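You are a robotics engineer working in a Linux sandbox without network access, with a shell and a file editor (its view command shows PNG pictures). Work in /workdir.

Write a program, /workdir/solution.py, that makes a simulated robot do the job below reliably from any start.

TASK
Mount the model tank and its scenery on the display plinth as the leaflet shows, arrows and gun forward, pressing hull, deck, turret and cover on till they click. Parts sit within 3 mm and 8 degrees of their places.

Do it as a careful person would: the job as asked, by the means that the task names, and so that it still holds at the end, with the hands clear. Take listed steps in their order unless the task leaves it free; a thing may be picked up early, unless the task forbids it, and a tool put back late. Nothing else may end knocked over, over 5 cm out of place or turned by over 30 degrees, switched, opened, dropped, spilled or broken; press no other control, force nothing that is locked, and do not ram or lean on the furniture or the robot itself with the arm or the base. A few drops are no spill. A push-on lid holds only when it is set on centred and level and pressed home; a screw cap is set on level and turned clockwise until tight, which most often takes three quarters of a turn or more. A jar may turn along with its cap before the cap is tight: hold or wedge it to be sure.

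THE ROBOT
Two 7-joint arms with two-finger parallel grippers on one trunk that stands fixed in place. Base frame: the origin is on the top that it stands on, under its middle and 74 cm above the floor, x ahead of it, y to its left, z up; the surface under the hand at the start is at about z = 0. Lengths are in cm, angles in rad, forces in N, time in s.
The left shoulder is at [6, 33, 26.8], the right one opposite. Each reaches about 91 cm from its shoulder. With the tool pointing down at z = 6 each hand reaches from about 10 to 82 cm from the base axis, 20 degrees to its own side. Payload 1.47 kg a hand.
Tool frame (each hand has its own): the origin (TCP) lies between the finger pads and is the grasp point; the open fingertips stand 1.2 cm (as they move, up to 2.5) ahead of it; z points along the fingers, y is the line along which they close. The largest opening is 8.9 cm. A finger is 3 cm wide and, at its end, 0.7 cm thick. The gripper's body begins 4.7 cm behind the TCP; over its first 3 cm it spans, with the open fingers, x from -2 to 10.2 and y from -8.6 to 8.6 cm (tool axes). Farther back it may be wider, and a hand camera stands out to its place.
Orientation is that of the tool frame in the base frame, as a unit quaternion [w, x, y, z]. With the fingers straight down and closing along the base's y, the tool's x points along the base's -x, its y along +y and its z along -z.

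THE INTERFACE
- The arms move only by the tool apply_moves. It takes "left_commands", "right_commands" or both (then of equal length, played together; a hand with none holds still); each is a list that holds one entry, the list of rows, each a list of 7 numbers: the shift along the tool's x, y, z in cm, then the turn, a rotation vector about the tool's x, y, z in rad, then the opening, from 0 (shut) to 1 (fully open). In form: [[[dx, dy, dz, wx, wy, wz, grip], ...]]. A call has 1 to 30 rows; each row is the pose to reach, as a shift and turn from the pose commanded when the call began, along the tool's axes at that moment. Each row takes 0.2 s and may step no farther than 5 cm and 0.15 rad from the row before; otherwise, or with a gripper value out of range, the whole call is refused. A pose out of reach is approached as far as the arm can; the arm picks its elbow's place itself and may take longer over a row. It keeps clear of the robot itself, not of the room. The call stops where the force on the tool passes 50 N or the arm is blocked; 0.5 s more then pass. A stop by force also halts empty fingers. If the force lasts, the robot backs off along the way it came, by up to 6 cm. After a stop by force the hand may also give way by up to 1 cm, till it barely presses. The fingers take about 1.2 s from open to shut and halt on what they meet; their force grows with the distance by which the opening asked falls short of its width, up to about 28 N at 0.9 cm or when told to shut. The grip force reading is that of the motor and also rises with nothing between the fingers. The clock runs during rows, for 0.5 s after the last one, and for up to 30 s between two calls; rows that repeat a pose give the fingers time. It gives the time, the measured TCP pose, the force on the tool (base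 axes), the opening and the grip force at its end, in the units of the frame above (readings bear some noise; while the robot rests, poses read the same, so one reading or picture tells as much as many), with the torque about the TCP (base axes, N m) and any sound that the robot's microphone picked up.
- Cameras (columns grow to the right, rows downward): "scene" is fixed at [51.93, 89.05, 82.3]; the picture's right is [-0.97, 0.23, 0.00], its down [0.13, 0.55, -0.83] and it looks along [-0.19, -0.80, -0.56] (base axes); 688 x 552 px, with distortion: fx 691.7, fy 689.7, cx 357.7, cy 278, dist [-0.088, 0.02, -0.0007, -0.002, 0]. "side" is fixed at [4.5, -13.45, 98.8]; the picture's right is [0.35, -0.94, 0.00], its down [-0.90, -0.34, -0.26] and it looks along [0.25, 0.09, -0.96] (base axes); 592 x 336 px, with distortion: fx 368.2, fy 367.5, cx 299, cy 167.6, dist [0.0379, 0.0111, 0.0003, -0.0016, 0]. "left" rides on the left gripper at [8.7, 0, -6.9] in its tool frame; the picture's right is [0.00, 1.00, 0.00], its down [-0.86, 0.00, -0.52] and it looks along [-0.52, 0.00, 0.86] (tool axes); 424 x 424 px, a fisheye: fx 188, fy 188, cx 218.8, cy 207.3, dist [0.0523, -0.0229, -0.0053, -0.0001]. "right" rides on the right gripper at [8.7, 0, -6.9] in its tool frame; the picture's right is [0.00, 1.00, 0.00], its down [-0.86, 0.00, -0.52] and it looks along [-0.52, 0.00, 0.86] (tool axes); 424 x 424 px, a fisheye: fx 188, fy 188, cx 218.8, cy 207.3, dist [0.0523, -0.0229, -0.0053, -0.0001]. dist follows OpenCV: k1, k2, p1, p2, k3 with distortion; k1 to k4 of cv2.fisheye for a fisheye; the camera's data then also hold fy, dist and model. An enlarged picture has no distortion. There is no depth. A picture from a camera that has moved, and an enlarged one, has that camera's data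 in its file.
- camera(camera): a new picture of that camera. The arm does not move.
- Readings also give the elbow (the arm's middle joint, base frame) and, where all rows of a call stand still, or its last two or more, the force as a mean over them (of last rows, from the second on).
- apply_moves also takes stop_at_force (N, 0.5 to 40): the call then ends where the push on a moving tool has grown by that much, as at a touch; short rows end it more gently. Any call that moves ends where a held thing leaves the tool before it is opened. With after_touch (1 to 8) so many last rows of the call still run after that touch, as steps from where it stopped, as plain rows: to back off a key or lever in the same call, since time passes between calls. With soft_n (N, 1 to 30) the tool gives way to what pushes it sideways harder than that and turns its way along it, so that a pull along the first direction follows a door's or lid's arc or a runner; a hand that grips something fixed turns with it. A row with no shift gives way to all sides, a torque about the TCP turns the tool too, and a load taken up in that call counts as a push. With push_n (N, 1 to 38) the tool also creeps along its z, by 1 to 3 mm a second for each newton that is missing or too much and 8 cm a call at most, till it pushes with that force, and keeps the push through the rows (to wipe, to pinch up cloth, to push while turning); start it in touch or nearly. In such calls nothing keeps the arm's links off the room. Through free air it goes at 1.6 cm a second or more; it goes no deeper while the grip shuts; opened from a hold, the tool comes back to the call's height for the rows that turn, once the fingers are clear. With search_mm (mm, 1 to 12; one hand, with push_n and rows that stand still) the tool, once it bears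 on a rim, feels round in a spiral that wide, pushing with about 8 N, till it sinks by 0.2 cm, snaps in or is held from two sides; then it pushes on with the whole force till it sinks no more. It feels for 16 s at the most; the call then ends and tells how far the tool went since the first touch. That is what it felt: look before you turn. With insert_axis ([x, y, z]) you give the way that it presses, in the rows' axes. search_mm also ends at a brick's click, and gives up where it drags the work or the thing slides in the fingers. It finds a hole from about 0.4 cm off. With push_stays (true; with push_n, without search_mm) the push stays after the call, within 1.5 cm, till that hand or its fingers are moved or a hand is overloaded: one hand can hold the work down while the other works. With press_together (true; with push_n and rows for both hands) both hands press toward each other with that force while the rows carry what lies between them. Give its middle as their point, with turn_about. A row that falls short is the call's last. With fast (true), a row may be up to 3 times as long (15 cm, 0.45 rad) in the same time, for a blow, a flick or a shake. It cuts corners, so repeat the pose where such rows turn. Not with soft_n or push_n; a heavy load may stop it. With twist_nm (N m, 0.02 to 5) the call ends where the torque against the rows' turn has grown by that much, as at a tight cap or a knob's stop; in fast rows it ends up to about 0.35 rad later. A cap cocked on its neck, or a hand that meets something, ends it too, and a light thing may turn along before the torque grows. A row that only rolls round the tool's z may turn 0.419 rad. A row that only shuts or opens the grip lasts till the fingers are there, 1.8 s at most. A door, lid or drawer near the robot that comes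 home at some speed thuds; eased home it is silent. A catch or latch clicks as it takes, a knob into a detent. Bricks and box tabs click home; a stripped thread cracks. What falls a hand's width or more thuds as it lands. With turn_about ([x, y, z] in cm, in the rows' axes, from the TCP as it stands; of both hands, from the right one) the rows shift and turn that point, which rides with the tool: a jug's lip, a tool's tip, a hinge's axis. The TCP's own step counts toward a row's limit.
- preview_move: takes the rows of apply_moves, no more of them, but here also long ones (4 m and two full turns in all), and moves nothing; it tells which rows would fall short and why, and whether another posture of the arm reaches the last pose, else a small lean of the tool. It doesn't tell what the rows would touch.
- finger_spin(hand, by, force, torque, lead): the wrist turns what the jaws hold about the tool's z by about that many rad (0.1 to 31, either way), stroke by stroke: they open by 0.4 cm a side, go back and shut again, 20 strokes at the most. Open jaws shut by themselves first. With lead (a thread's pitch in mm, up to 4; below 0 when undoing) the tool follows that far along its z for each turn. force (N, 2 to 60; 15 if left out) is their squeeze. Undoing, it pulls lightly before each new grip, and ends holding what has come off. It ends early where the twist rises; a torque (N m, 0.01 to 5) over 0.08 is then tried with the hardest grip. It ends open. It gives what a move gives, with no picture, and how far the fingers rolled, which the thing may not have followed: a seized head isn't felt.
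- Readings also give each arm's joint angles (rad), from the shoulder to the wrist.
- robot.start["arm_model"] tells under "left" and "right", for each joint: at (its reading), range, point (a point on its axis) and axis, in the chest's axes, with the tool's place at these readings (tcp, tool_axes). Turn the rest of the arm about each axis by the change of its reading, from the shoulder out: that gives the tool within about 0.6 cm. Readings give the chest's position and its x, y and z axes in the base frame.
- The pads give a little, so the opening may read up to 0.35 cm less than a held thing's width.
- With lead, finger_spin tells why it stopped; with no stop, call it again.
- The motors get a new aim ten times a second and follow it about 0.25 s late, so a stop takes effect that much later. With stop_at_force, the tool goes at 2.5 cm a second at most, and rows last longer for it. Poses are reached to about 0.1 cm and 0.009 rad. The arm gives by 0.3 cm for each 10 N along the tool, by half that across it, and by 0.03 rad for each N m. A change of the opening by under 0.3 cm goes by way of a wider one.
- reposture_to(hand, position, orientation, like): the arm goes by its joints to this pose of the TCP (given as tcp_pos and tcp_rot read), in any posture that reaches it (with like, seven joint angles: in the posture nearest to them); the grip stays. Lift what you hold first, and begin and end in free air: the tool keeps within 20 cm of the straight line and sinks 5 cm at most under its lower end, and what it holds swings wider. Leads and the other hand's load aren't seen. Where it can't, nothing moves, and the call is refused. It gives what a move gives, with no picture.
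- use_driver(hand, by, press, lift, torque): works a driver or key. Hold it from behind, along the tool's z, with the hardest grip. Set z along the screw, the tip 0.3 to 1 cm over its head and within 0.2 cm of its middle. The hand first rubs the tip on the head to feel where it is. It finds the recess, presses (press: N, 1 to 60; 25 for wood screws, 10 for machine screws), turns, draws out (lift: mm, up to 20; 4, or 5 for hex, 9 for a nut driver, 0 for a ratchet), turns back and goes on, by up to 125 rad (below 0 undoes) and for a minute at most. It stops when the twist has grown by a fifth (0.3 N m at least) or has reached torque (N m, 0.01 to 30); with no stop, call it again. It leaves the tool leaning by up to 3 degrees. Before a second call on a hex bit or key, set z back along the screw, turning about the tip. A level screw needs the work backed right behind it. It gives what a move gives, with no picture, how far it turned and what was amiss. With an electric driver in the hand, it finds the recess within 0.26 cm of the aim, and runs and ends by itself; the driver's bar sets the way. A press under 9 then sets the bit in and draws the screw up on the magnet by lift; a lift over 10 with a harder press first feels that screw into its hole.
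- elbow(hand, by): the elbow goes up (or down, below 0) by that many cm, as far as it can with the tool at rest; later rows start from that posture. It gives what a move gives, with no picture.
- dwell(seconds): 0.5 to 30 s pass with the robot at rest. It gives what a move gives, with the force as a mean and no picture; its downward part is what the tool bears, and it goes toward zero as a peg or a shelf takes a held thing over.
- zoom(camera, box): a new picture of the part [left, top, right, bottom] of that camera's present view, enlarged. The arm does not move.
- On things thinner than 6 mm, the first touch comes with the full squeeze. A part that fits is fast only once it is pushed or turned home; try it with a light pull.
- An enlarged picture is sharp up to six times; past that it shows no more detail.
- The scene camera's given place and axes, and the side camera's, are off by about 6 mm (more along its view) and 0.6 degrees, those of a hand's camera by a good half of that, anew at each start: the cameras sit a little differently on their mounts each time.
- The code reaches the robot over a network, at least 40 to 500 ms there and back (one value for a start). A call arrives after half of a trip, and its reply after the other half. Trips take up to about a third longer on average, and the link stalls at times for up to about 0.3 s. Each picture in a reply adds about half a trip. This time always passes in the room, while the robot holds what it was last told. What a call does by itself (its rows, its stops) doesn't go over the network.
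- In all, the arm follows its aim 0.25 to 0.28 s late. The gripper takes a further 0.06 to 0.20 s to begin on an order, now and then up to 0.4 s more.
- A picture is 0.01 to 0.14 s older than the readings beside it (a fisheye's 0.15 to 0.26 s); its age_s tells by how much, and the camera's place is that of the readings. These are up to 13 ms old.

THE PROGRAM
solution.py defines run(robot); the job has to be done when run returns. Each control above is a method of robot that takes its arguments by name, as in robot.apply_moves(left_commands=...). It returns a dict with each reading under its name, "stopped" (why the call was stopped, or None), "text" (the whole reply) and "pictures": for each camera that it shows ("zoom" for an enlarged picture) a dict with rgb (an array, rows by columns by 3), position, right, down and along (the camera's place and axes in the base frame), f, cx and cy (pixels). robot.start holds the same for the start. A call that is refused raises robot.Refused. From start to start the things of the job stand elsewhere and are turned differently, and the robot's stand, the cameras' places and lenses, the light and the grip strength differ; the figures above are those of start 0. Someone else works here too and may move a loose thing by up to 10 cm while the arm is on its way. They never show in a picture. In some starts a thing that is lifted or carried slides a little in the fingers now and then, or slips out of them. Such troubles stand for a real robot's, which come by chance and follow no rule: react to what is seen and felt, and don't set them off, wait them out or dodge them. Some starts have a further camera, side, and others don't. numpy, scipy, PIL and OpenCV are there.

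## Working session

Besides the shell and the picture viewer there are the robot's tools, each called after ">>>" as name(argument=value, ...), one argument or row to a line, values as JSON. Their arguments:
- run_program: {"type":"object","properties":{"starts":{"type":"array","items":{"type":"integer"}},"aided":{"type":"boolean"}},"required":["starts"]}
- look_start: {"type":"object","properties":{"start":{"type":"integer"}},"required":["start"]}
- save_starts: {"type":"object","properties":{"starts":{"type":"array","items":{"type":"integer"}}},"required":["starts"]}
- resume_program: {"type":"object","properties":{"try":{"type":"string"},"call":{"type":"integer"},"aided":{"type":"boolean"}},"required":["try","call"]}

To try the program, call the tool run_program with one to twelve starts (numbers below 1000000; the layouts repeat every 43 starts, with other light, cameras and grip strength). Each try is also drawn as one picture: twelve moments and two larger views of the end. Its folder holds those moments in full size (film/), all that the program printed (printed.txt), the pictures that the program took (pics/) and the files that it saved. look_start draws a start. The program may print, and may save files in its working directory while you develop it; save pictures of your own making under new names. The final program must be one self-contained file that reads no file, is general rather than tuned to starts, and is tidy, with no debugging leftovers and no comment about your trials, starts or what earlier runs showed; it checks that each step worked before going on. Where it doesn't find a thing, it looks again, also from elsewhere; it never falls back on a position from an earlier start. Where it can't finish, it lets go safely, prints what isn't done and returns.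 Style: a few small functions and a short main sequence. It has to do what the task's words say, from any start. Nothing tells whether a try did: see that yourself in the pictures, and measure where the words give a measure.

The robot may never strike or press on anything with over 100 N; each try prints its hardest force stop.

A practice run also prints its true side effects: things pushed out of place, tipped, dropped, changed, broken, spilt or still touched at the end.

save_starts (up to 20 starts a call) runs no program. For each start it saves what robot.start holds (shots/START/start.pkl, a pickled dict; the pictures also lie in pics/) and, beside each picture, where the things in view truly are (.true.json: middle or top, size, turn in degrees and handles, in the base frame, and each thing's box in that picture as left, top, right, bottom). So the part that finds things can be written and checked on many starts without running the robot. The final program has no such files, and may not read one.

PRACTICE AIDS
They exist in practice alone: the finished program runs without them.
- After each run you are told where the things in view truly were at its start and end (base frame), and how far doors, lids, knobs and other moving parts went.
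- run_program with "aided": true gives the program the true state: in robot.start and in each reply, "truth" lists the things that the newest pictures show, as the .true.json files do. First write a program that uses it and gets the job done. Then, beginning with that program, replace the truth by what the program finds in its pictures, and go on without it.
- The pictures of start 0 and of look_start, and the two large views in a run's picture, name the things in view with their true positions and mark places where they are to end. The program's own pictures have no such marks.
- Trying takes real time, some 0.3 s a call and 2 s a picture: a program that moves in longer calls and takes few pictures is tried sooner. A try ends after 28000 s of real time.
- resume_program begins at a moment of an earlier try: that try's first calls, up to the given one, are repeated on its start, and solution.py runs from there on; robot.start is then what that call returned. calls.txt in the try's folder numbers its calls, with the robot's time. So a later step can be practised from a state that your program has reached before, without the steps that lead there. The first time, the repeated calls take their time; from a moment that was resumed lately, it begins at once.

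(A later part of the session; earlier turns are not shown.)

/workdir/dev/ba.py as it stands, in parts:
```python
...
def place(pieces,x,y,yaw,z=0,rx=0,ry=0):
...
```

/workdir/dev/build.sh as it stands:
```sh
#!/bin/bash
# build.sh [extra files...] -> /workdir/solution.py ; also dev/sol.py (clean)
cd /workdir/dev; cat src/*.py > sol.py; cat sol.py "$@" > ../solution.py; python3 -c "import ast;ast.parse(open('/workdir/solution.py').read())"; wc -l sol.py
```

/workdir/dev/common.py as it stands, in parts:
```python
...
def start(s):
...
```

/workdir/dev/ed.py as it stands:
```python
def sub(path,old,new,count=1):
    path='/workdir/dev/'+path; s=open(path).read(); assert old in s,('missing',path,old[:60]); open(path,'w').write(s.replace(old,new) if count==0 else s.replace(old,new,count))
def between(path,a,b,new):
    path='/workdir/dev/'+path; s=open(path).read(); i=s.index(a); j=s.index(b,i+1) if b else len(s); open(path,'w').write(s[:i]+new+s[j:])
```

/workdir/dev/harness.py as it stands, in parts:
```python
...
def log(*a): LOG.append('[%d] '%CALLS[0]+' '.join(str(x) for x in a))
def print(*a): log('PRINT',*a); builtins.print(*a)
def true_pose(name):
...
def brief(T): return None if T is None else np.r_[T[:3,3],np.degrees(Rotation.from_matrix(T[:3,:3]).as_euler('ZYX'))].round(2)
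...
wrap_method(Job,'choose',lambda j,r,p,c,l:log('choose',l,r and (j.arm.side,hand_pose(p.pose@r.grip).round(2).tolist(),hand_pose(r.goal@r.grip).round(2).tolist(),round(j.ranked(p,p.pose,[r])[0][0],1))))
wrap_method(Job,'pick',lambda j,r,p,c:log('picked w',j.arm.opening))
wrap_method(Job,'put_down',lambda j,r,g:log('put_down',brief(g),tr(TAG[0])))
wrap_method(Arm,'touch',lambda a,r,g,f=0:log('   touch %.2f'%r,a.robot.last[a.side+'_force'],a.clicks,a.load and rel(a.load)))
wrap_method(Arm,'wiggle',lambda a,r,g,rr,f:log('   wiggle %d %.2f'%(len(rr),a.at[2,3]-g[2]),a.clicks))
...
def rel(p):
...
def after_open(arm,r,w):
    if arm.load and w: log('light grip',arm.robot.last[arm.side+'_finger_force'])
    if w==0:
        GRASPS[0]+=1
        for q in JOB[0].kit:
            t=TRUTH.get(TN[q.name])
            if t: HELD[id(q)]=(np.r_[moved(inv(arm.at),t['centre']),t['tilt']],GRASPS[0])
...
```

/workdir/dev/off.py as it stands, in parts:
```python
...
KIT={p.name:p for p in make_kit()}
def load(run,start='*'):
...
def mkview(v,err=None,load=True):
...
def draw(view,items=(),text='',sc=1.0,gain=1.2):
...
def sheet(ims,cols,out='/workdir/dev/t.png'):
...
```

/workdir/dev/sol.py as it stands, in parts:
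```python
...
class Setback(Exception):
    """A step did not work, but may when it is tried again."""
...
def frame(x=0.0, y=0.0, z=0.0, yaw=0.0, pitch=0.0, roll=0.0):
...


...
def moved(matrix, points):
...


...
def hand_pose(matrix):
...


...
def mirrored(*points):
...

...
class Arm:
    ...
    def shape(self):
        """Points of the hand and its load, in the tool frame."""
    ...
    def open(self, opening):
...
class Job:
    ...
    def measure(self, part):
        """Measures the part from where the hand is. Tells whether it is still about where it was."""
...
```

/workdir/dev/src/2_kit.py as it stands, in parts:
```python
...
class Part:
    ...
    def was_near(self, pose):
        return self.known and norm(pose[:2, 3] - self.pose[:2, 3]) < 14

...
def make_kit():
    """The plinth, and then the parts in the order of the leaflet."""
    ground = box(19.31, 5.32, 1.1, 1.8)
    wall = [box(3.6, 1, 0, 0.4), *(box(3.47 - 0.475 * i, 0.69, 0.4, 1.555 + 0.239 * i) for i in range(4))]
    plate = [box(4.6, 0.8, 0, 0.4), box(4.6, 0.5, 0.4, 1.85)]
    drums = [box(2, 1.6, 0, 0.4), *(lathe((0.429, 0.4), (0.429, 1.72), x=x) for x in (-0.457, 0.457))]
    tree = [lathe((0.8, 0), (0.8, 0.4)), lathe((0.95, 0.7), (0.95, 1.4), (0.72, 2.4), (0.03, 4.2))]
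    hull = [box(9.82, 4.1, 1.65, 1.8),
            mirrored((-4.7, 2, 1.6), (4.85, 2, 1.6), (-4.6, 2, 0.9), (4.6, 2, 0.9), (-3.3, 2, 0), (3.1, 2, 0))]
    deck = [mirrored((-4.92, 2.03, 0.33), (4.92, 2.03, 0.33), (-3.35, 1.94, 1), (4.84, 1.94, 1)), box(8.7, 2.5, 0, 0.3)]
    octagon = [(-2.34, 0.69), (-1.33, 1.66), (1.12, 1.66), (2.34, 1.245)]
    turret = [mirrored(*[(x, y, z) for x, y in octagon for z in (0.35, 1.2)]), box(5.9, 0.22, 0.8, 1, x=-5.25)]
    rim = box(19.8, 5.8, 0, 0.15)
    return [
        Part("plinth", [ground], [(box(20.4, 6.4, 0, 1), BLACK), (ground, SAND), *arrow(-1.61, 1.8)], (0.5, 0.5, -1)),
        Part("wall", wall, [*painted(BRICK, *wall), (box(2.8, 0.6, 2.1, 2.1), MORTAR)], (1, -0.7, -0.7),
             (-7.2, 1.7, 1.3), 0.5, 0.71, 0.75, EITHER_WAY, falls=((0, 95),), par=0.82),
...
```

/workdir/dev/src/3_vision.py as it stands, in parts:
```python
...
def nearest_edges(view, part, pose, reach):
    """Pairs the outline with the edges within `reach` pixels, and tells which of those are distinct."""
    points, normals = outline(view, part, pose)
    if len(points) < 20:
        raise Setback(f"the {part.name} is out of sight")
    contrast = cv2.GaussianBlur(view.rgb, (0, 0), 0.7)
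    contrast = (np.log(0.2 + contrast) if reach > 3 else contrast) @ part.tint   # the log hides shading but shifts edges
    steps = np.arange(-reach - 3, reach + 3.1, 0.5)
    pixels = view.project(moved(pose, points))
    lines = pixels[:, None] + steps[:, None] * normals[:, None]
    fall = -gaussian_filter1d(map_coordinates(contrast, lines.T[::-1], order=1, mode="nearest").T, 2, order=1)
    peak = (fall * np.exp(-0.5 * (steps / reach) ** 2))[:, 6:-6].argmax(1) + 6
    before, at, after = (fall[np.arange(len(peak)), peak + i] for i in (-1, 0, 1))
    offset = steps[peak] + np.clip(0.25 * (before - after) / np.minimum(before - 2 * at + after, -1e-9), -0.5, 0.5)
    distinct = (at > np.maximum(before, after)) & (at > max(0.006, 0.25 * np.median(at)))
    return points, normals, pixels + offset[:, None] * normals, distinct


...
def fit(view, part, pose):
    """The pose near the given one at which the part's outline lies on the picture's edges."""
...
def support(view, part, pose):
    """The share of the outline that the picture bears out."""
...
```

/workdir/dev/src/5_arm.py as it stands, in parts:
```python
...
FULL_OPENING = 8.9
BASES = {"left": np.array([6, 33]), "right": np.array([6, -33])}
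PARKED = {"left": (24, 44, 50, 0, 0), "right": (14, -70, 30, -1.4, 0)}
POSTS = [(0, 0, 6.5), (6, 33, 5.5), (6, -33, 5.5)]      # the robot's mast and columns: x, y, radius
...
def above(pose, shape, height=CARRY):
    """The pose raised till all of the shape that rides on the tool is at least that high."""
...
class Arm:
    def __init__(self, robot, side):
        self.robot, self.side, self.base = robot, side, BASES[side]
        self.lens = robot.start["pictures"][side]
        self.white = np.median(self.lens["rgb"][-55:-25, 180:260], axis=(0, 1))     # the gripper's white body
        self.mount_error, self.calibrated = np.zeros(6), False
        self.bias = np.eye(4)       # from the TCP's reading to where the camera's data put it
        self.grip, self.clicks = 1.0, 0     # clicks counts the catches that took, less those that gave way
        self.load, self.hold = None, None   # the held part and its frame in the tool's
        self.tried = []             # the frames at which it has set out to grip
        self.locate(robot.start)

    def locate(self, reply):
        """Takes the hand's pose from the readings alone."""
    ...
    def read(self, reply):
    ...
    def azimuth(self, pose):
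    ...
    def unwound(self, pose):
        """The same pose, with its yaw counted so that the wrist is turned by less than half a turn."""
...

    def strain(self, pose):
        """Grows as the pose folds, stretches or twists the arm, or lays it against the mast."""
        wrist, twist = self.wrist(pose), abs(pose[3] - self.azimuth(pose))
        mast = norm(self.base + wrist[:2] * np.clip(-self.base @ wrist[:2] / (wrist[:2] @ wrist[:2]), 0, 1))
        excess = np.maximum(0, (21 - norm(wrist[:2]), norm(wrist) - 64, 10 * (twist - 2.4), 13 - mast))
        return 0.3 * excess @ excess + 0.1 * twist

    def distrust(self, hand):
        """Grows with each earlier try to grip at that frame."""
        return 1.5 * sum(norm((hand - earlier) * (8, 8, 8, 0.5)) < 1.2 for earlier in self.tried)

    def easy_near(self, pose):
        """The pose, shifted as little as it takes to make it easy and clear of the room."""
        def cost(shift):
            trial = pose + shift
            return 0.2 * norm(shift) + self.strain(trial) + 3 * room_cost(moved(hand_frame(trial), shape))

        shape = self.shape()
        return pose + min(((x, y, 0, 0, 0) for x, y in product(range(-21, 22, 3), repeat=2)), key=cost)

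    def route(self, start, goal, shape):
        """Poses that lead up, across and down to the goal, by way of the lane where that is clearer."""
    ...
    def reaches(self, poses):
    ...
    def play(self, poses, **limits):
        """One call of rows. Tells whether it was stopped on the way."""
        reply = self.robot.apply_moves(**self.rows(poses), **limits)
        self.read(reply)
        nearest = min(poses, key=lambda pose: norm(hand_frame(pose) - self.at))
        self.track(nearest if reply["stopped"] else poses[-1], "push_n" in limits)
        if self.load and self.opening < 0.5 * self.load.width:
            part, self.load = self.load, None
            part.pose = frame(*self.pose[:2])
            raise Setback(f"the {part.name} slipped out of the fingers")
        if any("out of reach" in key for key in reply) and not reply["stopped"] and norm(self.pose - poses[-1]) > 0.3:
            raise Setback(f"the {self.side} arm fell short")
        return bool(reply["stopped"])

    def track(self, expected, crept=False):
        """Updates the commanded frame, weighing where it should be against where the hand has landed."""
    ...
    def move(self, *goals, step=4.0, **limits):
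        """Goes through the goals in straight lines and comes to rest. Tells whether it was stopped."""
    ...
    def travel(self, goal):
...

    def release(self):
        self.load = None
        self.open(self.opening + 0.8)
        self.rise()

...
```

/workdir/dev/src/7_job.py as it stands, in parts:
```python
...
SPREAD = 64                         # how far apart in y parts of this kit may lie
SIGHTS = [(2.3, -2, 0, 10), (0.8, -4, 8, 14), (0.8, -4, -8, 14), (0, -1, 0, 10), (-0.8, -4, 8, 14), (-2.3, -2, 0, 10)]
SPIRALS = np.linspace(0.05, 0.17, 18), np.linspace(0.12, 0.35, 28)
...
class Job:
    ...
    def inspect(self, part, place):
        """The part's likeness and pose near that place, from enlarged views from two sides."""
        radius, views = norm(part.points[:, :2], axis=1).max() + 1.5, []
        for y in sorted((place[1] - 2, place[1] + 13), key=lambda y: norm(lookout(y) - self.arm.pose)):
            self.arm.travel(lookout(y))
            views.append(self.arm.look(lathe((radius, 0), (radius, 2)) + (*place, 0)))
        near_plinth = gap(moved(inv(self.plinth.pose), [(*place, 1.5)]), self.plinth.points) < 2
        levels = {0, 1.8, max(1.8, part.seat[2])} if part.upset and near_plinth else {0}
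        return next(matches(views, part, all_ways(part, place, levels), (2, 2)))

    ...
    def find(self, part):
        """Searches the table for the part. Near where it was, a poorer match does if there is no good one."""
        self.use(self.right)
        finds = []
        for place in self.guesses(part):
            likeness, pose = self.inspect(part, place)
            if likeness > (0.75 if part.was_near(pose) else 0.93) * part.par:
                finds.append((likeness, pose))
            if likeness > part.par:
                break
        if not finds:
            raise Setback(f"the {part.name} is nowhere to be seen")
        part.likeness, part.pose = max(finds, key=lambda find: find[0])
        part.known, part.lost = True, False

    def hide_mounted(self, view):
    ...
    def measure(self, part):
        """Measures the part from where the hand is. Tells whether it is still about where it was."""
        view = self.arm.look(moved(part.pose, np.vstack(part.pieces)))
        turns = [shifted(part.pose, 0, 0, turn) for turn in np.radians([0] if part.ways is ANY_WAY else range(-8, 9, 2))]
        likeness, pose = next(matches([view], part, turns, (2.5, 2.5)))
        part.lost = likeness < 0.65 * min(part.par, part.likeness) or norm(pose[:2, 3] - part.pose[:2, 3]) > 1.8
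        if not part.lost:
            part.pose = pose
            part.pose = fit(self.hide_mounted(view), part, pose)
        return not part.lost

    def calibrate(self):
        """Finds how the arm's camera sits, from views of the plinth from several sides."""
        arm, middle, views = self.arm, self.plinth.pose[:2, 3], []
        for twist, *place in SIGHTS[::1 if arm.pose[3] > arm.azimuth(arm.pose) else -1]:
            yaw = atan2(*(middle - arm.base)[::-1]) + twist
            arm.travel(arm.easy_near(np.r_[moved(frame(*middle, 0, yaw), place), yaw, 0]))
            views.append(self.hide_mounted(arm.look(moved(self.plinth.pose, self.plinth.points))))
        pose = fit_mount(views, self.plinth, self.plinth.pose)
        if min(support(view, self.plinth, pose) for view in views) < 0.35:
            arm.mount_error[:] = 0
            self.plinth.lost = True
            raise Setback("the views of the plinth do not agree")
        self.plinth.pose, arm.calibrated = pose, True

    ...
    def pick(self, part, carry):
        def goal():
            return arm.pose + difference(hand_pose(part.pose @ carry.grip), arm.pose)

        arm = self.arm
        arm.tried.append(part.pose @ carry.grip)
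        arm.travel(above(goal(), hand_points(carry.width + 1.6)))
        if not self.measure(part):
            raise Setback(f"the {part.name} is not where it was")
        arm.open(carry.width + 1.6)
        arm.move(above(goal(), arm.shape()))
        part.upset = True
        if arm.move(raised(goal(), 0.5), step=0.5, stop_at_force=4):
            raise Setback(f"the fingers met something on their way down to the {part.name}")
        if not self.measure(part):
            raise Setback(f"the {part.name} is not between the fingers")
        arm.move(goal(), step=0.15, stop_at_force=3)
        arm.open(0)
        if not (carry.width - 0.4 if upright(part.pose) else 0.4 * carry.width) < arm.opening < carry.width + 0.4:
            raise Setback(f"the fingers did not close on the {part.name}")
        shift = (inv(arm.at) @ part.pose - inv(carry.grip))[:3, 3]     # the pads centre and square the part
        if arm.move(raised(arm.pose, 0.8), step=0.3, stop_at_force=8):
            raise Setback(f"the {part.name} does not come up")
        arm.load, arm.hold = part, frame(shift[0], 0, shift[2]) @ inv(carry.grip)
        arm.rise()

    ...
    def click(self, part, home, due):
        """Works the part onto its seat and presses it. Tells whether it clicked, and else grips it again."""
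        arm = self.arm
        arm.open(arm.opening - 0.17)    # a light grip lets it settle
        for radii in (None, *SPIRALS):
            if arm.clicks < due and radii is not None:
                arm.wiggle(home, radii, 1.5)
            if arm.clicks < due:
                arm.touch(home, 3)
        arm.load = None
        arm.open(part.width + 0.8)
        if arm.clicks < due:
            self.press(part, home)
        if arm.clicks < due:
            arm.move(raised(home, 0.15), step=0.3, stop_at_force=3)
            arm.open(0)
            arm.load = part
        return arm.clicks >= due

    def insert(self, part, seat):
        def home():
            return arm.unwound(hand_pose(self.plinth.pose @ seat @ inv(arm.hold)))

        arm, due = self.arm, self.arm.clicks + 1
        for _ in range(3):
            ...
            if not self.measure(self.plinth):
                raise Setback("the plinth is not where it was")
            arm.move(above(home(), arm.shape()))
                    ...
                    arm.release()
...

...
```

```bash
cd /workdir/dev; python3 - <<'EOF'
from ed import *
sub('src/2_kit.py','mirrored((-4.7, 2, 1.6), (4.85, 2, 1.6), (-4.6, 2, 0.9), (4.6, 2, 0.9), (-3.3, 2, 0), (3.1, 2, 0))','mirrored((-5, 2, 1.4), (4.85, 2, 1.4), (-5, 2, 0.85), (4.85, 2, 0.85), (-3.7, 2, 0), (3.5, 2, 0))')
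EOF
./build.sh harness.py; cat > p1.py <<'EOF'
from off import *
import re,copy
C=[]
for r in (30,37):
  for f in sorted(glob.glob('/workdir/runs/%03d_start*/log.txt'%r)):
    s=int(f.split('start')[1].split('/')[0]); n={}
    for v in load(r,s):
        if v['stack'][-2:]==['insert','measure'] and not (s==49 and v['call']>195):
            n[v['tag']]=n.get(v['tag'],0)+1
            if n[v['tag']]<3: C.append(v)
pickle.dump(C,open('plinthv.pkl','wb')); print(len(C))
EOF
python3 p1.py; cat > p2.py <<'EOF'
from off import *
from multiprocessing import Pool
cv2.setNumThreads(1)
C=pickle.load(open('plinthv.pkl','rb'))
class A:
    def __init__(s,v): s.v=v
    def look(s,p): s.w=mkview(s.v); return s.w
def one(v):
    j=Job.__new__(Job); j.plinth,*j.parts=j.kit=make_kit(); j.seats={}; j.arm=A(v)
    for p in j.parts:
        if p.name==v['tag']: break
        j.seats[p]=frame(*p.seat); j.plinth.paints+=[(moved(j.seats[p],q),c) for q,c in p.paints]
    j.plinth.pose=v['poses']['plinth']; j.plinth.likeness=.9; ok=j.measure(j.plinth); t=true_pose(v,'plinth')
    e=brief(inv(t)@j.plinth.pose)[[0,1,3]]; w=j.arm.w; im=None
    if abs(e[:2]).max()>.2 or not ok:
        sc=500/w.rgb.shape[1]; im=draw(w,[(j.plinth,j.plinth.pose)],'%d %d %s %s'%(v['start'],v['call'],v['tag'],e.round(2)),sc=sc,gain=.9)
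    return v['tag'],e,im
R=Pool(2).map(one,C)
for n in KIT:
    E=np.array([e for t,e,i in R if t==n])
    if len(E): print(n,len(E),np.sqrt((E**2).mean(0)).round(2),abs(E).max(0).round(2))
I=sorted([(-abs(e[0]),k,i) for k,(t,e,i) in enumerate(R) if i is not None])
if I: sheet([i[2] for i in I[:3]],3)
EOF
python3 p2.py
```

```text
1028 sol.py
111
wall 15 [0.05 0.08 0.29] [0.09 0.19 0.56]
name plate 14 [0.06 0.06 0.3 ] [0.11 0.11 0.63]
drums 16 [0.09 0.08 0.33] [0.22 0.16 0.58]
tree 13 [0.07 0.05 0.37] [0.11 0.08 0.6 ]
hull 13 [0.06 0.08 0.33] [0.11 0.16 0.55]
deck 15 [0.06 0.07 0.34] [0.13 0.16 0.67]
turret 12 [0.05 0.07 0.29] [0.09 0.12 0.54]
cover 13 [0.14 0.07 0.34] [0.44 0.13 0.56]
```

View /workdir/dev/t.png

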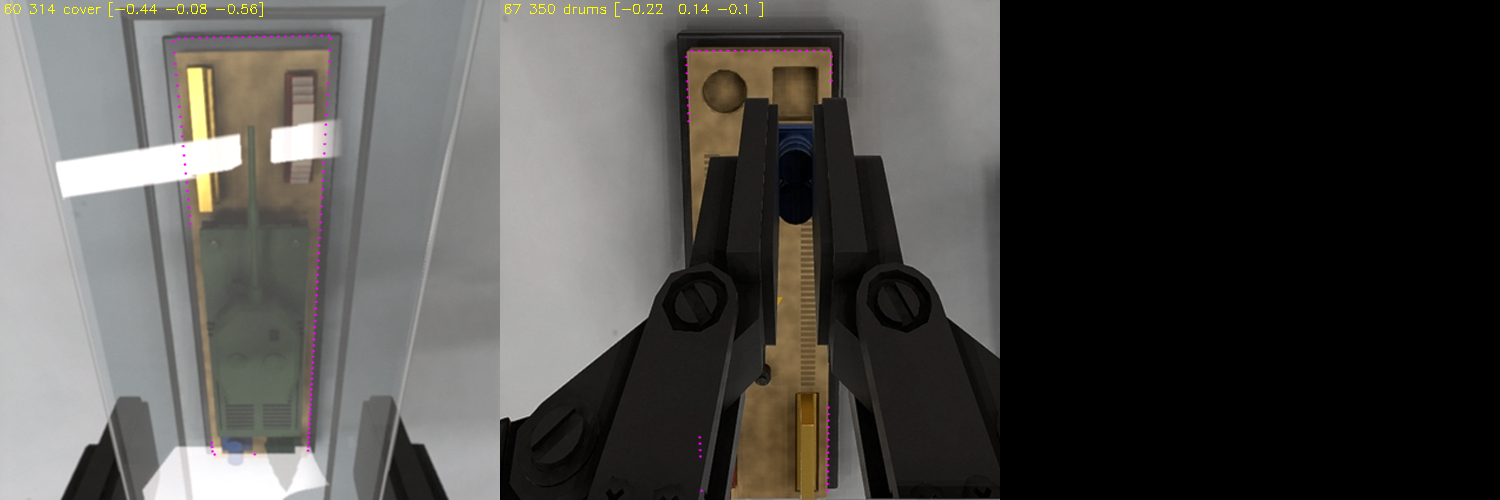

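```bash
cd /workdir/dev; python3 - <<'EOF'
from ed import *
A='src/5_arm.py'; J='src/7_job.py'
sub(A,'(24, 44, 50, 0, 0)','(44, 48, 46, 0, 0)')
between(A,'    def strain','    def easy_near','''    def strain(self, pose):
        """Grows as the pose folds, stretches or twists the arm, or lays it against the mast or the other arm."""
        wrist, twist = self.wrist(pose), abs(pose[3] - self.azimuth(pose))
        mast = norm(self.base + wrist[:2] * np.clip(-self.base @ wrist[:2] / (wrist[:2] @ wrist[:2]), 0, 1))
        other = norm(wrist[:2] + (0, 2 * self.base[1]))
        excess = np.maximum(0, (21 - norm(wrist[:2]), norm(wrist) - 64, 10 * (twist - 2.4), 13 - mast, 23 - other))
        return 0.3 * excess @ excess + 0.1 * twist

    def distrust(self, hand):
        """Grows with each stall of the arm, and with each earlier try to grip at that frame."""
        return 1.5 * (self.stalls + sum(norm((hand - earlier) * (8, 8, 8, 0.5)) < 1.2 for earlier in self.tried))

''')
sub(A,'''        self.locate(robot.start)
''','''        self.stalls = 0             # how often it has fallen short
        self.locate(robot.start)
''')
sub(A,'if self.load and self.opening < 0.5 * self.load.width:','if self.load and self.opening < self.grip * FULL_OPENING + 0.1:')
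sub(A,'''> 0.3:
            raise Setback(f"the {self.side} arm fell short")''','''> 0.3:
            self.stalls += 1
            raise Setback(f"the {self.side} arm fell short")''')
sub(A,'''    def release(self''','''    def close(self):
        """Shuts the fingers and eases them to a grip that suits a small part."""
        self.open(0)
        self.open(max(self.opening - 0.55, 0.6 * self.opening))

    def release(self''')
sub(J,'''        arm.open(0)
        if not (''','''        arm.close()
        if not (''')
sub(J,'''            arm.open(0)
            arm.load = part''','''            arm.close()
            arm.load = part''')
sub(J,'''        arm = self.arm
        arm.open(arm.opening - 0.17)''','''        arm, self.arm.load = self.arm, None
        arm.open(arm.opening - 0.17)''')
sub(J,'''        arm.load = None
        arm.open(part.width + 0.8)''','''        arm.open(part.width + 0.8)''')
sub(J,'''            part.pose = pose
            part.pose = fit(self.hide_mounted(view), part, pose)
''','''            fits = [fit(self.hide_mounted(view), part, start) for start in (pose, part.pose)]
            part.pose = max(fits, key=lambda fitted: support(view, part, fitted))
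''')
sub(J,'''            arm.travel(arm.easy_near(np.r_[moved(frame(*middle, 0, yaw), place), yaw, 0]))
            views.append(self.hide_mounted(arm.look(moved(self.plinth.pose, self.plinth.points))))
''','''            sight = arm.easy_near(np.r_[moved(frame(*middle, 0, yaw), place), yaw, 0])
            if arm.reaches(arm.route(arm.pose, sight, arm.shape())):
                arm.travel(sight)
                views.append(self.hide_mounted(arm.look(moved(self.plinth.pose, self.plinth.points))))
        if len(views) < 4:
            arm.stalls += 1
            raise Setback(f"the {arm.side} arm could not look at the plinth from all sides")
''')
sub(J,'sorted((place[1] - 2, place[1] + 13), key','sorted(place[1] + np.array(ASIDE[self.searches % 3]), key')
sub(J,'SIGHTS =','ASIDE = (-2, 13), (9, 22), (-8, 16)  # y of the camera from a part in the two views that inspect it\nSIGHTS =')
sub(J,'is nowhere to be seen','did not turn up in any view'); sub(J,'{part.name} is not where it was','{part.name} had moved'); sub(J,'the plinth is not where it was','the plinth had moved')
sub(J,'is not between the fingers','did not lie between the fingers'); sub(J,'does not come up','did not come up'); sub('src/3_vision.py','is out of sight','went out of sight')
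sub('src/2_kit.py','3]) < 14','3]) < 18')
H='harness.py'
sub(H,"if arm.load and w: log('light grip'","if 'click'==traceback.extract_stack()[-3].name and w<arm.opening-.05: log('light grip'")
sub(H,"a.load and rel(a.load)","rel(next(p for p in JOB[0].kit if p.name==TAG[0]))")
sub(H,"log('picked w',j.arm.opening)","log('picked w',j.arm.opening,j.arm.robot.last[j.arm.side+'_finger_force'],round(j.arm.grip*8.9,2))")
sub(H,"[2]<41","[2]<34")
EOF
cat > drop.py <<'EOF'

# deliberate drops (practice only)
import random
RNG=random.Random(); DROPPED=set()
_insert=Job.insert
def insert(job,part,seat):
    arm=job.arm
    if not DROPPED: RNG.seed(str(job.robot.start['right_tcp_pos'])+str(job.robot.start['left_force'])); DROPPED.update(RNG.sample([p.name for p in job.parts],4))
    if part.name not in DROPPED:
        DROPPED.add(part.name)
        R=arm.route(arm.pose,above(arm.unwound(hand_pose(job.plinth.pose@seat@inv(arm.hold))),arm.shape()),arm.shape())
        k=RNG.choice([2,3,4,5,6,7,8]); poses=[arm.pose]
        for g in R[:k]:
            ch=g-poses[-1]; c=int(max(norm(ch[:3])/4,norm(ch[3:])/.13))+1; poses.extend(np.linspace(poses[-1],g,c+1)[1:])
        if len(poses)>8: arm.move(*poses[1:-7]); poses=poses[-8:]
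        rows=arm.rows(poses[1:]+poses[-1:]*2)
        for r in list(rows.values())[0][0][-5:]: r[6]=min(1,(arm.opening+1.5)/8.9)
        arm.read(arm.robot.apply_moves(**rows)); arm.track(poses[-1]); arm.open(0); log('DROP',part.name,k); arm.move(arm.pose)
    return _insert(job,part,seat)
Job.insert=insert
EOF
./build.sh harness.py drop.py; python3 p2.py | tail -3
cat > tr.py <<'EOF'
import sys,glob,re
# story of setbacks
for f in sorted(glob.glob('/workdir/runs/%03d_start%s/log.txt'%(int(sys.argv[1]),sys.argv[2] if len(sys.argv)>2 else '*'))):
    o=f.split('/')[-2]; on=0
    for l in open(f):
        if '=====' in l: on=0
        if 'DROP' in l: o+='\n  '+l.strip()+':'; on=1
        elif 'PRINT Setback' in l and not (on and 'slipped' in l and o.endswith(':')): o+=('' if on else '\n  ')+' <'+l.split('Setback: the ')[-1].strip()[:34]+l.split()[0]+'>'; on=1
        elif on and 'inspect' in l:
            m=re.search(r"\] ([\d.]+) ",l[8:]); t=re.search(r"'(up|lying)', \(\[.*?, (\S+)\], \S+, (\d+)",l); e=re.search(r"'err', \[(.*)\]",l)
            o+=' i'+m[1][1:]+(':%s/t%s/z%s'%(t[1][0],t[3],t[2]) if t else ':ok' if e and max(abs(float(x)) for x in e[1].split(',')[:3])<.8 else ':x')
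        elif on and 'put_down' in l: o+=' put(t%s)'%re.search(r'\], \S+, (\d+), \[',l)[1]
        elif on and 'DONE' in l: o+=' DONE'
        elif 'GAVE' in l or 'CRASH' in l or 'leant' in l: o+=' '+l.strip()[:40]
    print('\n'.join(x[:420] for x in o.split('\n')))
EOF
```

```text
1041 sol.py
deck 15 [0.06 0.07 0.33] [0.13 0.16 0.66]
turret 12 [0.05 0.07 0.32] [0.09 0.13 0.54]
cover 13 [0.07 0.07 0.35] [0.14 0.13 0.58]
```

>>> run_program(
  starts=[58,64,67,47,52,54,56,57],
  aided=true,
)

```text
start 58: the program ran to its end; ended at 1434 s after 692 calls; force stops 0; side effects: none; picture: runs/039_start58/film.png
truly, at the start (base frame, cm): display plinth middle [27.2, -30.2, 1.2], turned -136.0 degrees; miniature brick wall middle [54.3, -64.5, 1.2], turned -58.0 degrees; name plate middle [24.5, -42.6, 1.0], turned 156.0 degrees; miniature fir tree middle [45.7, -41.6, 2.1], turned 162.0 degrees; miniature oil drums middle [39.9, -44.5, 0.9], turned -159.0 degrees; tracked lower hull middle [11.5, -46.6, 0.9], turned 29.0 degrees; model deck middle [38.6, -59.6, 0.5], turned -166.0 degrees; model turret middle [9.5, -63.5, 0.7], turned 9.0 degrees; clear display cover middle [34.0, -11.6, 2.9], turned -163.0 degrees; toy tank carton middle [67.0, -0.9, 15.0], turned -92.0 degrees; toy tank carton middle [67.0, -0.5, 5.0], turned -89.0 degrees; commander figure middle [45.0, 16.0, 1.7], turned -90.0 degrees; turret roof middle [36.5, 15.1, 0.8], turned -84.0 degrees; toy turret middle [27.0, 15.1, 1.0], turned -95.0 degrees; display case leaflet middle [62.5, -36.9, 13.3], turned -89.0 degrees; toy tank leaflet middle [63.9, 35.5, 13.3], turned -90.0 degrees
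truly, at the end (base frame, cm): display plinth middle [27.4, -29.7, 1.2], turned -137.0 degrees; miniature brick wall middle [33.8, -26.0, 2.5], turned 43.0 degrees; name plate middle [31.2, -23.7, 2.3], turned -137.0 degrees; miniature fir tree middle [32.3, -51.1, 0.8], turned -52.0 degrees; miniature oil drums middle [20.7, -34.3, 2.2], turned 43.0 degrees; tracked lower hull middle [26.8, -30.3, 2.7], turned -137.0 degrees; model deck middle [26.8, -30.3, 3.8], turned -137.0 degrees; model turret middle [29.0, -28.2, 4.6], turned -137.0 degrees; clear display cover middle [27.4, -29.7, 3.9], turned -137.0 degrees; toy tank leaflet middle [63.9, 35.5, 13.3], turned -90.0 degrees
Setback: the wall slipped out of the fingers.
Setback: the tree slipped out of the fingers.
Setback: the tree slipped out of the fingers.
Setback: the hull slipped out of the fingers.
Setback: the fingers did not close on the hull.
Setback: the hull slipped out of the fingers.
Setback: the hull did not lie between the fingers.
Setback: the hull did not lie between the fingers.
Setback: the hull did not lie between the fingers.
Setback: the deck slipped out of the fingers.
All parts are mounted.

start 64: the program ran to its end; ended at 712 s after 463 calls; force stops 0; side effects: none; picture: runs/039_start64/film.png
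truly, at the start (base frame, cm): display plinth middle [21.9, -31.7, 1.2], turned 79.0 degrees; miniature brick wall middle [43.1, -44.8, 1.2], turned -57.0 degrees; name plate middle [24.3, -52.6, 1.0], turned -169.0 degrees; miniature fir tree middle [42.7, -13.2, 2.1], turned 115.0 degrees; miniature oil drums middle [49.2, -47.8, 0.9], turned -155.0 degrees; tracked lower hull middle [12.9, -50.8, 0.9], turned 57.0 degrees; model deck middle [36.4, -33.1, 0.5], turned 79.0 degrees; model turret middle [32.4, -48.3, 0.7], turned -85.0 degrees; clear display cover middle [33.4, -9.0, 2.9], turned -89.0 degrees; toy tank carton middle [67.0, 9.1, 15.0], turned -92.0 degrees; display case leaflet middle [63.6, -26.8, 13.3], turned -89.0 degrees; toy tank carton middle [67.0, 9.5, 5.0], turned -89.0 degrees; commander figure middle [45.0, 26.0, 1.7], turned -90.0 degrees; turret roof middle [36.5, 25.1, 0.8], turned -84.0 degrees
truly, at the end (base frame, cm): display plinth middle [21.9, -31.7, 1.2], turned 79.0 degrees; miniature brick wall middle [15.0, -37.4, 0.4], turned 142.0 degrees; name plate middle [24.3, -52.6, 1.0], turned -169.0 degrees; miniature fir tree middle [42.7, -13.2, 2.1], turned 115.0 degrees; miniature oil drums middle [49.2, -47.8, 0.9], turned -155.0 degrees; tracked lower hull middle [12.9, -50.8, 0.9], turned 57.0 degrees; model deck middle [36.4, -33.1, 0.5], turned 79.0 degrees; model turret middle [32.4, -48.3, 0.7], turned -85.0 degrees; clear display cover middle [33.4, -9.0, 2.9], turned -89.0 degrees; toy tank leaflet middle [63.9, 45.5, 13.3], turned -90.0 degrees
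Setback: the wall slipped out of the fingers.
Setback: no arm can take the wall from where it lies.
Setback: no arm can take the wall from where it lies.
Setback: no arm can take the wall from where it lies.
Setback: no arm can take the wall from where it lies.
Setback: no arm can take the wall from where it lies.
Setback: no arm can take the wall from where it lies.
Setback: no arm can take the wall from where it lies.
Setback: no arm can take the wall from where it lies.
Setback: no arm can take the wall from where it lies.
Setback: no arm can take the wall from where it lies.
Setback: no arm can take the wall from where it lies.
Not mounted: wall, name plate, drums, tree, hull, deck, turret, cover.

start 67: the program ran to its end; ended at 2369 s after 1010 calls; force stops 0; side effects: none; picture: runs/039_start67/film.png
truly, at the start (base frame, cm): display plinth middle [24.5, -22.4, 1.2], turned -91.0 degrees; miniature brick wall middle [34.5, -18.7, 1.2], turned -164.0 degrees; name plate middle [37.2, -6.9, 1.0], turned -59.0 degrees; miniature fir tree middle [32.3, -12.1, 2.1], turned 15.0 degrees; miniature oil drums middle [14.1, 20.9, 0.9], turned 62.0 degrees; tracked lower hull middle [0.2, -17.2, 0.9], turned 148.0 degrees; model deck middle [12.3, -21.7, 0.5], turned -85.0 degrees; model turret middle [43.1, -33.2, 0.7], turned 35.0 degrees; clear display cover middle [27.8, 13.7, 2.9], turned 87.0 degrees; display case leaflet middle [54.0, -5.5, 13.3], turned -89.0 degrees; toy tank carton middle [57.0, 29.1, 15.0], turned -92.0 degrees; toy tank carton middle [57.0, 29.5, 5.0], turned -89.0 degrees
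truly, at the end (base frame, cm): display plinth middle [24.5, -22.5, 1.2], turned -91.0 degrees; miniature brick wall middle [26.3, -15.3, 2.5], turned -91.0 degrees; name plate middle [22.8, -15.5, 2.3], turned -91.0 degrees; miniature fir tree middle [25.7, -30.6, 3.4], turned -78.0 degrees; miniature oil drums middle [23.1, -30.4, 2.2], turned 89.0 degrees; tracked lower hull middle [24.5, -23.3, 2.7], turned -91.0 degrees; model deck middle [24.5, -23.3, 3.8], turned -91.0 degrees; model turret middle [26.2, -20.5, 5.0], turned -100.0 degrees; clear display cover middle [27.8, 13.7, 2.9], turned 87.0 degrees; toy tank carton middle [57.0, 29.1, 15.0], turned -92.0 degrees; toy tank leaflet middle [53.9, 65.5, 13.3], turned -90.0 degrees
Setback: the drums slipped out of the fingers.
Setback: the drums slipped out of the fingers.
Setback: the drums did not lie between the fingers.
Setback: the tree slipped out of the fingers.
Setback: the hull slipped out of the fingers.
Setback: the fingers met something on their way down to the turret.
Setback: the turret slipped out of the fingers.
Setback: the turret had moved.
Setback: the turret had moved.
Setback: the fingers met something on their way down to the turret.
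Setback: the turret had moved.
Setback: the turret had moved.
Setback: the fingers met something on their way down to the turret.
Setback: the turret had moved.
Setback: the turret had moved.
Setback: the turret had moved.
Setback: the turret had moved.
Not mounted: turret, cover.

start 47: the program ran to its end; ended at 1689 s after 853 calls; force stops 0; side effects: none; picture: runs/039_start47/film.png
truly, at the start (base frame, cm): display plinth middle [28.6, -8.7, 1.2], turned -86.0 degrees; miniature brick wall middle [25.2, 6.1, 1.2], turned -27.0 degrees; name plate middle [38.8, -9.0, 1.0], turned -17.0 degrees; miniature fir tree middle [20.9, -13.0, 2.1], turned 27.0 degrees; miniature oil drums middle [37.9, 1.6, 0.9], turned 146.0 degrees; tracked lower hull middle [19.3, -23.6, 0.9], turned 176.0 degrees; model deck middle [32.6, -26.7, 0.5], turned 171.0 degrees; model turret middle [46.2, -12.5, 0.7], turned 91.0 degrees; clear display cover middle [43.1, 19.9, 2.9], turned 5.0 degrees; display case leaflet middle [64.4, -6.5, 13.3], turned -90.0 degrees; toy tank carton middle [67.0, 29.1, 15.0], turned -92.0 degrees
truly, at the end (base frame, cm): display plinth middle [28.6, -8.5, 1.2], turned -86.0 degrees; miniature brick wall middle [29.9, -1.2, 2.5], turned 94.0 degrees; name plate middle [26.4, -1.7, 2.3], turned 94.0 degrees; miniature fir tree middle [30.5, -16.5, 3.4], turned -93.0 degrees; miniature oil drums middle [27.8, -16.6, 2.2], turned -86.0 degrees; tracked lower hull middle [23.1, -12.4, 0.9], turned -83.0 degrees; model deck middle [32.6, -26.7, 0.5], turned 171.0 degrees; model turret middle [46.2, -12.5, 0.7], turned 91.0 degrees; clear display cover middle [43.1, 19.9, 2.9], turned 5.0 degrees; toy tank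 carton middle [67.0, 29.1, 15.0], turned -92.0 degrees; commander figure middle [45.0, 46.0, 1.7], turned -90.0 degrees
Setback: the wall slipped out of the fingers.
Setback: the tree slipped out of the fingers.
Setback: the hull slipped out of the fingers.
Setback: the fingers met something on their way down to the hull.
Setback: the fingers met something on their way down to the hull.
Setback: the fingers met something on their way down to the hull.
Setback: the fingers met something on their way down to the hull.
Setback: the fingers met something on their way down to the hull.
Setback: the fingers met something on their way down to the hull.
Setback: the fingers met something on their way down to the hull.
Setback: the fingers met something on their way down to the hull.
Setback: the fingers met something on their way down to the hull.
Setback: the fingers met something on their way down to the hull.
Setback: the fingers met something on their way down to the hull.
Not mounted: hull, deck, turret, cover.

start 52: the program ran to its end; ended at 666 s after 495 calls; force stops 0; side effects: none; picture: runs/039_start52/film.png
truly, at the start (base frame, cm): display plinth middle [17.6, -6.8, 1.2], turned -2.0 degrees; miniature brick wall middle [35.1, 1.1, 1.2], turned 36.0 degrees; name plate middle [23.3, -16.9, 1.0], turned -103.0 degrees; miniature fir tree middle [27.2, 3.1, 2.1], turned 71.0 degrees; miniature oil drums middle [29.7, -13.8, 0.9], turned -156.0 degrees; tracked lower hull middle [28.5, -27.2, 0.9], turned -77.0 degrees; model deck middle [45.6, -7.4, 0.5], turned 166.0 degrees; model turret middle [44.7, -26.4, 0.7], turned 84.0 degrees; clear display cover middle [28.9, 12.4, 2.9], turned 167.0 degrees; display case leaflet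 middle [64.2, -8.3, 13.3], turned -92.0 degrees; toy tank carton middle [67.0, 29.1, 15.0], turned -92.0 degrees; toy tank carton middle [67.0, 29.5, 5.0], turned -89.0 degrees
truly, at the end (base frame, cm): display plinth middle [17.6, -6.8, 1.2], turned -2.0 degrees; miniature brick wall middle [6.2, -0.7, 0.4], turned -49.0 degrees; name plate middle [23.3, -16.9, 1.0], turned -103.0 degrees; miniature fir tree middle [27.2, 3.1, 2.1], turned 71.0 degrees; miniature oil drums middle [29.7, -13.8, 0.9], turned -156.0 degrees; tracked lower hull middle [28.5, -27.2, 0.9], turned -77.0 degrees; model deck middle [45.6, -7.4, 0.5], turned 166.0 degrees; model turret middle [44.7, -26.4, 0.7], turned 84.0 degrees; clear display cover middle [28.9, 12.4, 2.9], turned 167.0 degrees; toy tank carton middle [67.0, 29.1, 15.0], turned -92.0 degrees; commander figure middle [45.0, 46.0, 1.7], turned -90.0 degrees
Setback: the wall slipped out of the fingers.
Setback: no arm can take the wall from where it lies.
Setback: no arm can take the wall from where it lies.
Setback: no arm can take the wall from where it lies.
Setback: no arm can take the wall from where it lies.
Setback: no arm can take the wall from where it lies.
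Setback: no arm can take the wall from where it lies.
Setback: no arm can take the wall from where it lies.
Setback: no arm can take the wall from where it lies.
Setback: no arm can take the wall from where it lies.
Setback: no arm can take the wall from where it lies.
Setback: no arm can take the wall from where it lies.
Not mounted: wall, name plate, drums, tree, hull, deck, turret, cover.

start 54: the program ran to its end; ended at 440 s after 221 calls; force stops 0; side effects: none; picture: runs/039_start54/film.png
truly, at the start (base frame, cm): display plinth middle [21.3, -3.7, 1.2], turned 149.0 degrees; miniature brick wall middle [35.3, -36.5, 1.2], turned 142.0 degrees; name plate middle [27.7, 8.4, 1.0], turned 42.0 degrees; miniature fir tree middle [36.4, 6.2, 2.1], turned 152.0 degrees; miniature oil drums middle [36.5, -10.7, 0.9], turned 45.0 degrees; tracked lower hull middle [26.9, -26.3, 0.9], turned 175.0 degrees; model deck middle [45.7, -14.7, 0.5], turned -126.0 degrees; model turret middle [47.4, -32.0, 0.7], turned 108.0 degrees; clear display cover middle [36.6, 17.5, 2.9], turned -166.0 degrees; display case leaflet middle [62.8, -7.1, 13.3], turned -90.0 degrees; toy tank carton middle [67.0, 29.1, 15.0], turned -92.0 degrees; toy tank carton middle [67.0, 29.5, 5.0], turned -89.0 degrees; commander figure middle [45.0, 46.0, 1.7], turned -90.0 degrees; turret roof middle [36.6, 45.1, 0.8], turned -84.0 degrees; toy turret middle [27.0, 45.1, 1.0], turned -95.0 degrees
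truly, at the end (base frame, cm): display plinth middle [21.2, -3.7, 1.2], turned 148.0 degrees; miniature brick wall middle [26.5, -9.0, 2.5], turned -32.0 degrees; name plate middle [27.7, 8.4, 1.0], turned 42.0 degrees; miniature fir tree middle [36.4, 6.2, 2.1], turned 152.0 degrees; miniature oil drums middle [36.5, -10.7, 0.9], turned 45.0 degrees; tracked lower hull middle [26.9, -26.3, 0.9], turned 175.0 degrees; model deck middle [45.7, -14.7, 0.5], turned -126.0 degrees; model turret middle [47.4, -32.0, 0.7], turned 108.0 degrees; clear display cover middle [36.6, 17.5, 2.9], turned -166.0 degrees; toy tank carton middle [67.0, 29.1, 15.0], turned -92.0 degrees; commander figure middle [45.0, 46.0, 1.7], turned -90.0 degrees
Setback: the wall slipped out of the fingers.
Setback: the fingers met something on their way down to the wall.
Setback: the fingers met something on their way down to the wall.
Setback: the fingers met something on their way down to the wall.
Setback: the right arm fell short.
Setback: the right arm fell short.
Setback: the right arm fell short.
Setback: the right arm fell short.
Setback: the right arm fell short.
Setback: the right arm fell short.
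Setback: the right arm fell short.
Setback: the right arm fell short.
Setback: the right arm fell short.
Setback: the right arm fell short.
Setback: the right arm fell short.
Setback: the right arm fell short.
Not mounted: name plate, drums, tree, hull, deck, turret, cover.

start 56: the program ran to its end; ended at 836 s after 649 calls; force stops 0; side effects: none; picture: runs/039_start56/film.png
truly, at the start (base frame, cm): display plinth middle [18.8, 2.3, 1.2], turned 165.0 degrees; miniature brick wall middle [42.8, -32.5, 1.2], turned -100.0 degrees; name plate middle [43.2, -3.8, 1.0], turned -153.0 degrees; miniature fir tree middle [25.7, -7.1, 2.1], turned 33.0 degrees; miniature oil drums middle [27.7, 17.6, 0.9], turned 142.0 degrees; tracked lower hull middle [6.1, -23.7, 0.9], turned -16.0 degrees; model deck middle [27.3, -24.2, 0.5], turned -89.0 degrees; model turret middle [30.1, -13.6, 0.7], turned -19.0 degrees; clear display cover middle [38.2, 12.8, 2.9], turned -89.0 degrees; display case leaflet middle [58.6, -6.3, 13.3], turned -88.0 degrees; toy tank carton middle [62.0, 29.1, 15.0], turned -92.0 degrees; toy tank carton middle [62.0, 29.5, 5.0], turned -89.0 degrees; turret roof middle [31.6, 45.1, 0.8], turned -84.0 degrees; commander figure middle [40.0, 46.0, 1.7], turned -90.0 degrees; toy turret middle [22.0, 45.1, 1.0], turned -95.0 degrees
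truly, at the end (base frame, cm): display plinth middle [19.5, 2.1, 1.2], turned 165.0 degrees; miniature brick wall middle [26.0, -1.4, 2.5], turned 165.0 degrees; name plate middle [26.6, 2.0, 2.3], turned -15.0 degrees; miniature fir tree middle [11.3, 2.8, 3.4], turned -3.0 degrees; miniature oil drums middle [12.0, 5.3, 2.2], turned 165.0 degrees; tracked lower hull middle [6.1, -23.7, 0.9], turned -16.0 degrees; model deck middle [27.3, -24.2, 0.5], turned -89.0 degrees; model turret middle [30.1, -13.6, 0.7], turned -19.0 degrees; clear display cover middle [38.2, 12.8, 2.9], turned -89.0 degrees; toy tank carton middle [62.0, 29.1, 15.0], turned -92.0 degrees; toy tank leaflet middle [58.9, 65.5, 13.3], turned -90.0 degrees; commander figure middle [40.0, 46.0, 1.7], turned -90.0 degrees
Setback: the drums did not lie between the fingers.
Setback: the drums did not lie between the fingers.
Setback: the drums slipped out of the fingers.
Setback: no arm can take the hull from where it lies.
Setback: no arm can take the hull from where it lies.
Setback: no arm can take the hull from where it lies.
Setback: no arm can take the hull from where it lies.
Setback: no arm can take the hull from where it lies.
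Setback: no arm can take the hull from where it lies.
Setback: no arm can take the hull from where it lies.
Setback: no arm can take the hull from where it lies.
Setback: no arm can take the hull from where it lies.
Setback: no arm can take the hull from where it lies.
Setback: no arm can take the hull from where it lies.
Setback: no arm can take the hull from where it lies.
Not mounted: hull, deck, turret, cover.

start 57: the program ran to its end; ended at 1893 s after 928 calls; force stops 0; side effects: none; picture: runs/039_start57/film.png
truly, at the start (base frame, cm): display plinth middle [21.5, -11.1, 1.2], turned 174.0 degrees; miniature brick wall middle [36.4, -25.2, 1.2], turned -112.0 degrees; name plate middle [49.5, -35.2, 1.0], turned -178.0 degrees; miniature fir tree middle [50.3, -12.2, 2.1], turned 179.0 degrees; miniature oil drums middle [47.9, -30.6, 0.9], turned 151.0 degrees; tracked lower hull middle [24.1, -24.4, 0.9], turned -12.0 degrees; model deck middle [52.9, -44.1, 0.5], turned -173.0 degrees; model turret middle [35.1, -35.2, 0.7], turned 76.0 degrees; clear display cover middle [27.3, 10.2, 2.9], turned 119.0 degrees; display case leaflet middle [64.7, -14.8, 13.3], turned -90.0 degrees; toy tank carton middle [67.0, 19.1, 15.0], turned -92.0 degrees
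truly, at the end (base frame, cm): display plinth middle [22.5, -9.9, 1.2], turned 174.0 degrees; miniature brick wall middle [29.5, -12.3, 2.5], turned 174.0 degrees; name plate middle [29.6, -8.9, 2.3], turned 174.0 degrees; miniature fir tree middle [14.4, -10.4, 3.4], turned -92.0 degrees; miniature oil drums middle [14.7, -7.8, 2.2], turned -6.0 degrees; tracked lower hull middle [21.7, -9.8, 2.7], turned 174.0 degrees; model deck middle [21.7, -9.8, 3.8], turned 174.0 degrees; model turret middle [33.0, -32.2, 0.7], turned 1.0 degrees; clear display cover middle [27.3, 10.2, 2.9], turned 119.0 degrees; toy tank leaflet middle [63.9, 55.5, 13.3], turned -90.0 degrees
Setback: the name plate slipped out of the fingers.
Setback: the name plate did not lie between the fingers.
Setback: the tree slipped out of the fingers.
Setback: the hull slipped out of the fingers.
Setback: the turret slipped out of the fingers.
Setback: the fingers met something on their way down to the turret.
Setback: the fingers met something on their way down to the turret.
Setback: the fingers met something on their way down to the turret.
Setback: the fingers met something on their way down to the turret.
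Setback: the fingers met something on their way down to the turret.
Setback: the fingers met something on their way down to the turret.
Setback: the fingers met something on their way down to the turret.
Setback: the fingers did not close on the turret.
Setback: the turret did not go into its seat.
Setback: the turret did not go into its seat.
Not mounted: turret, cover.
```

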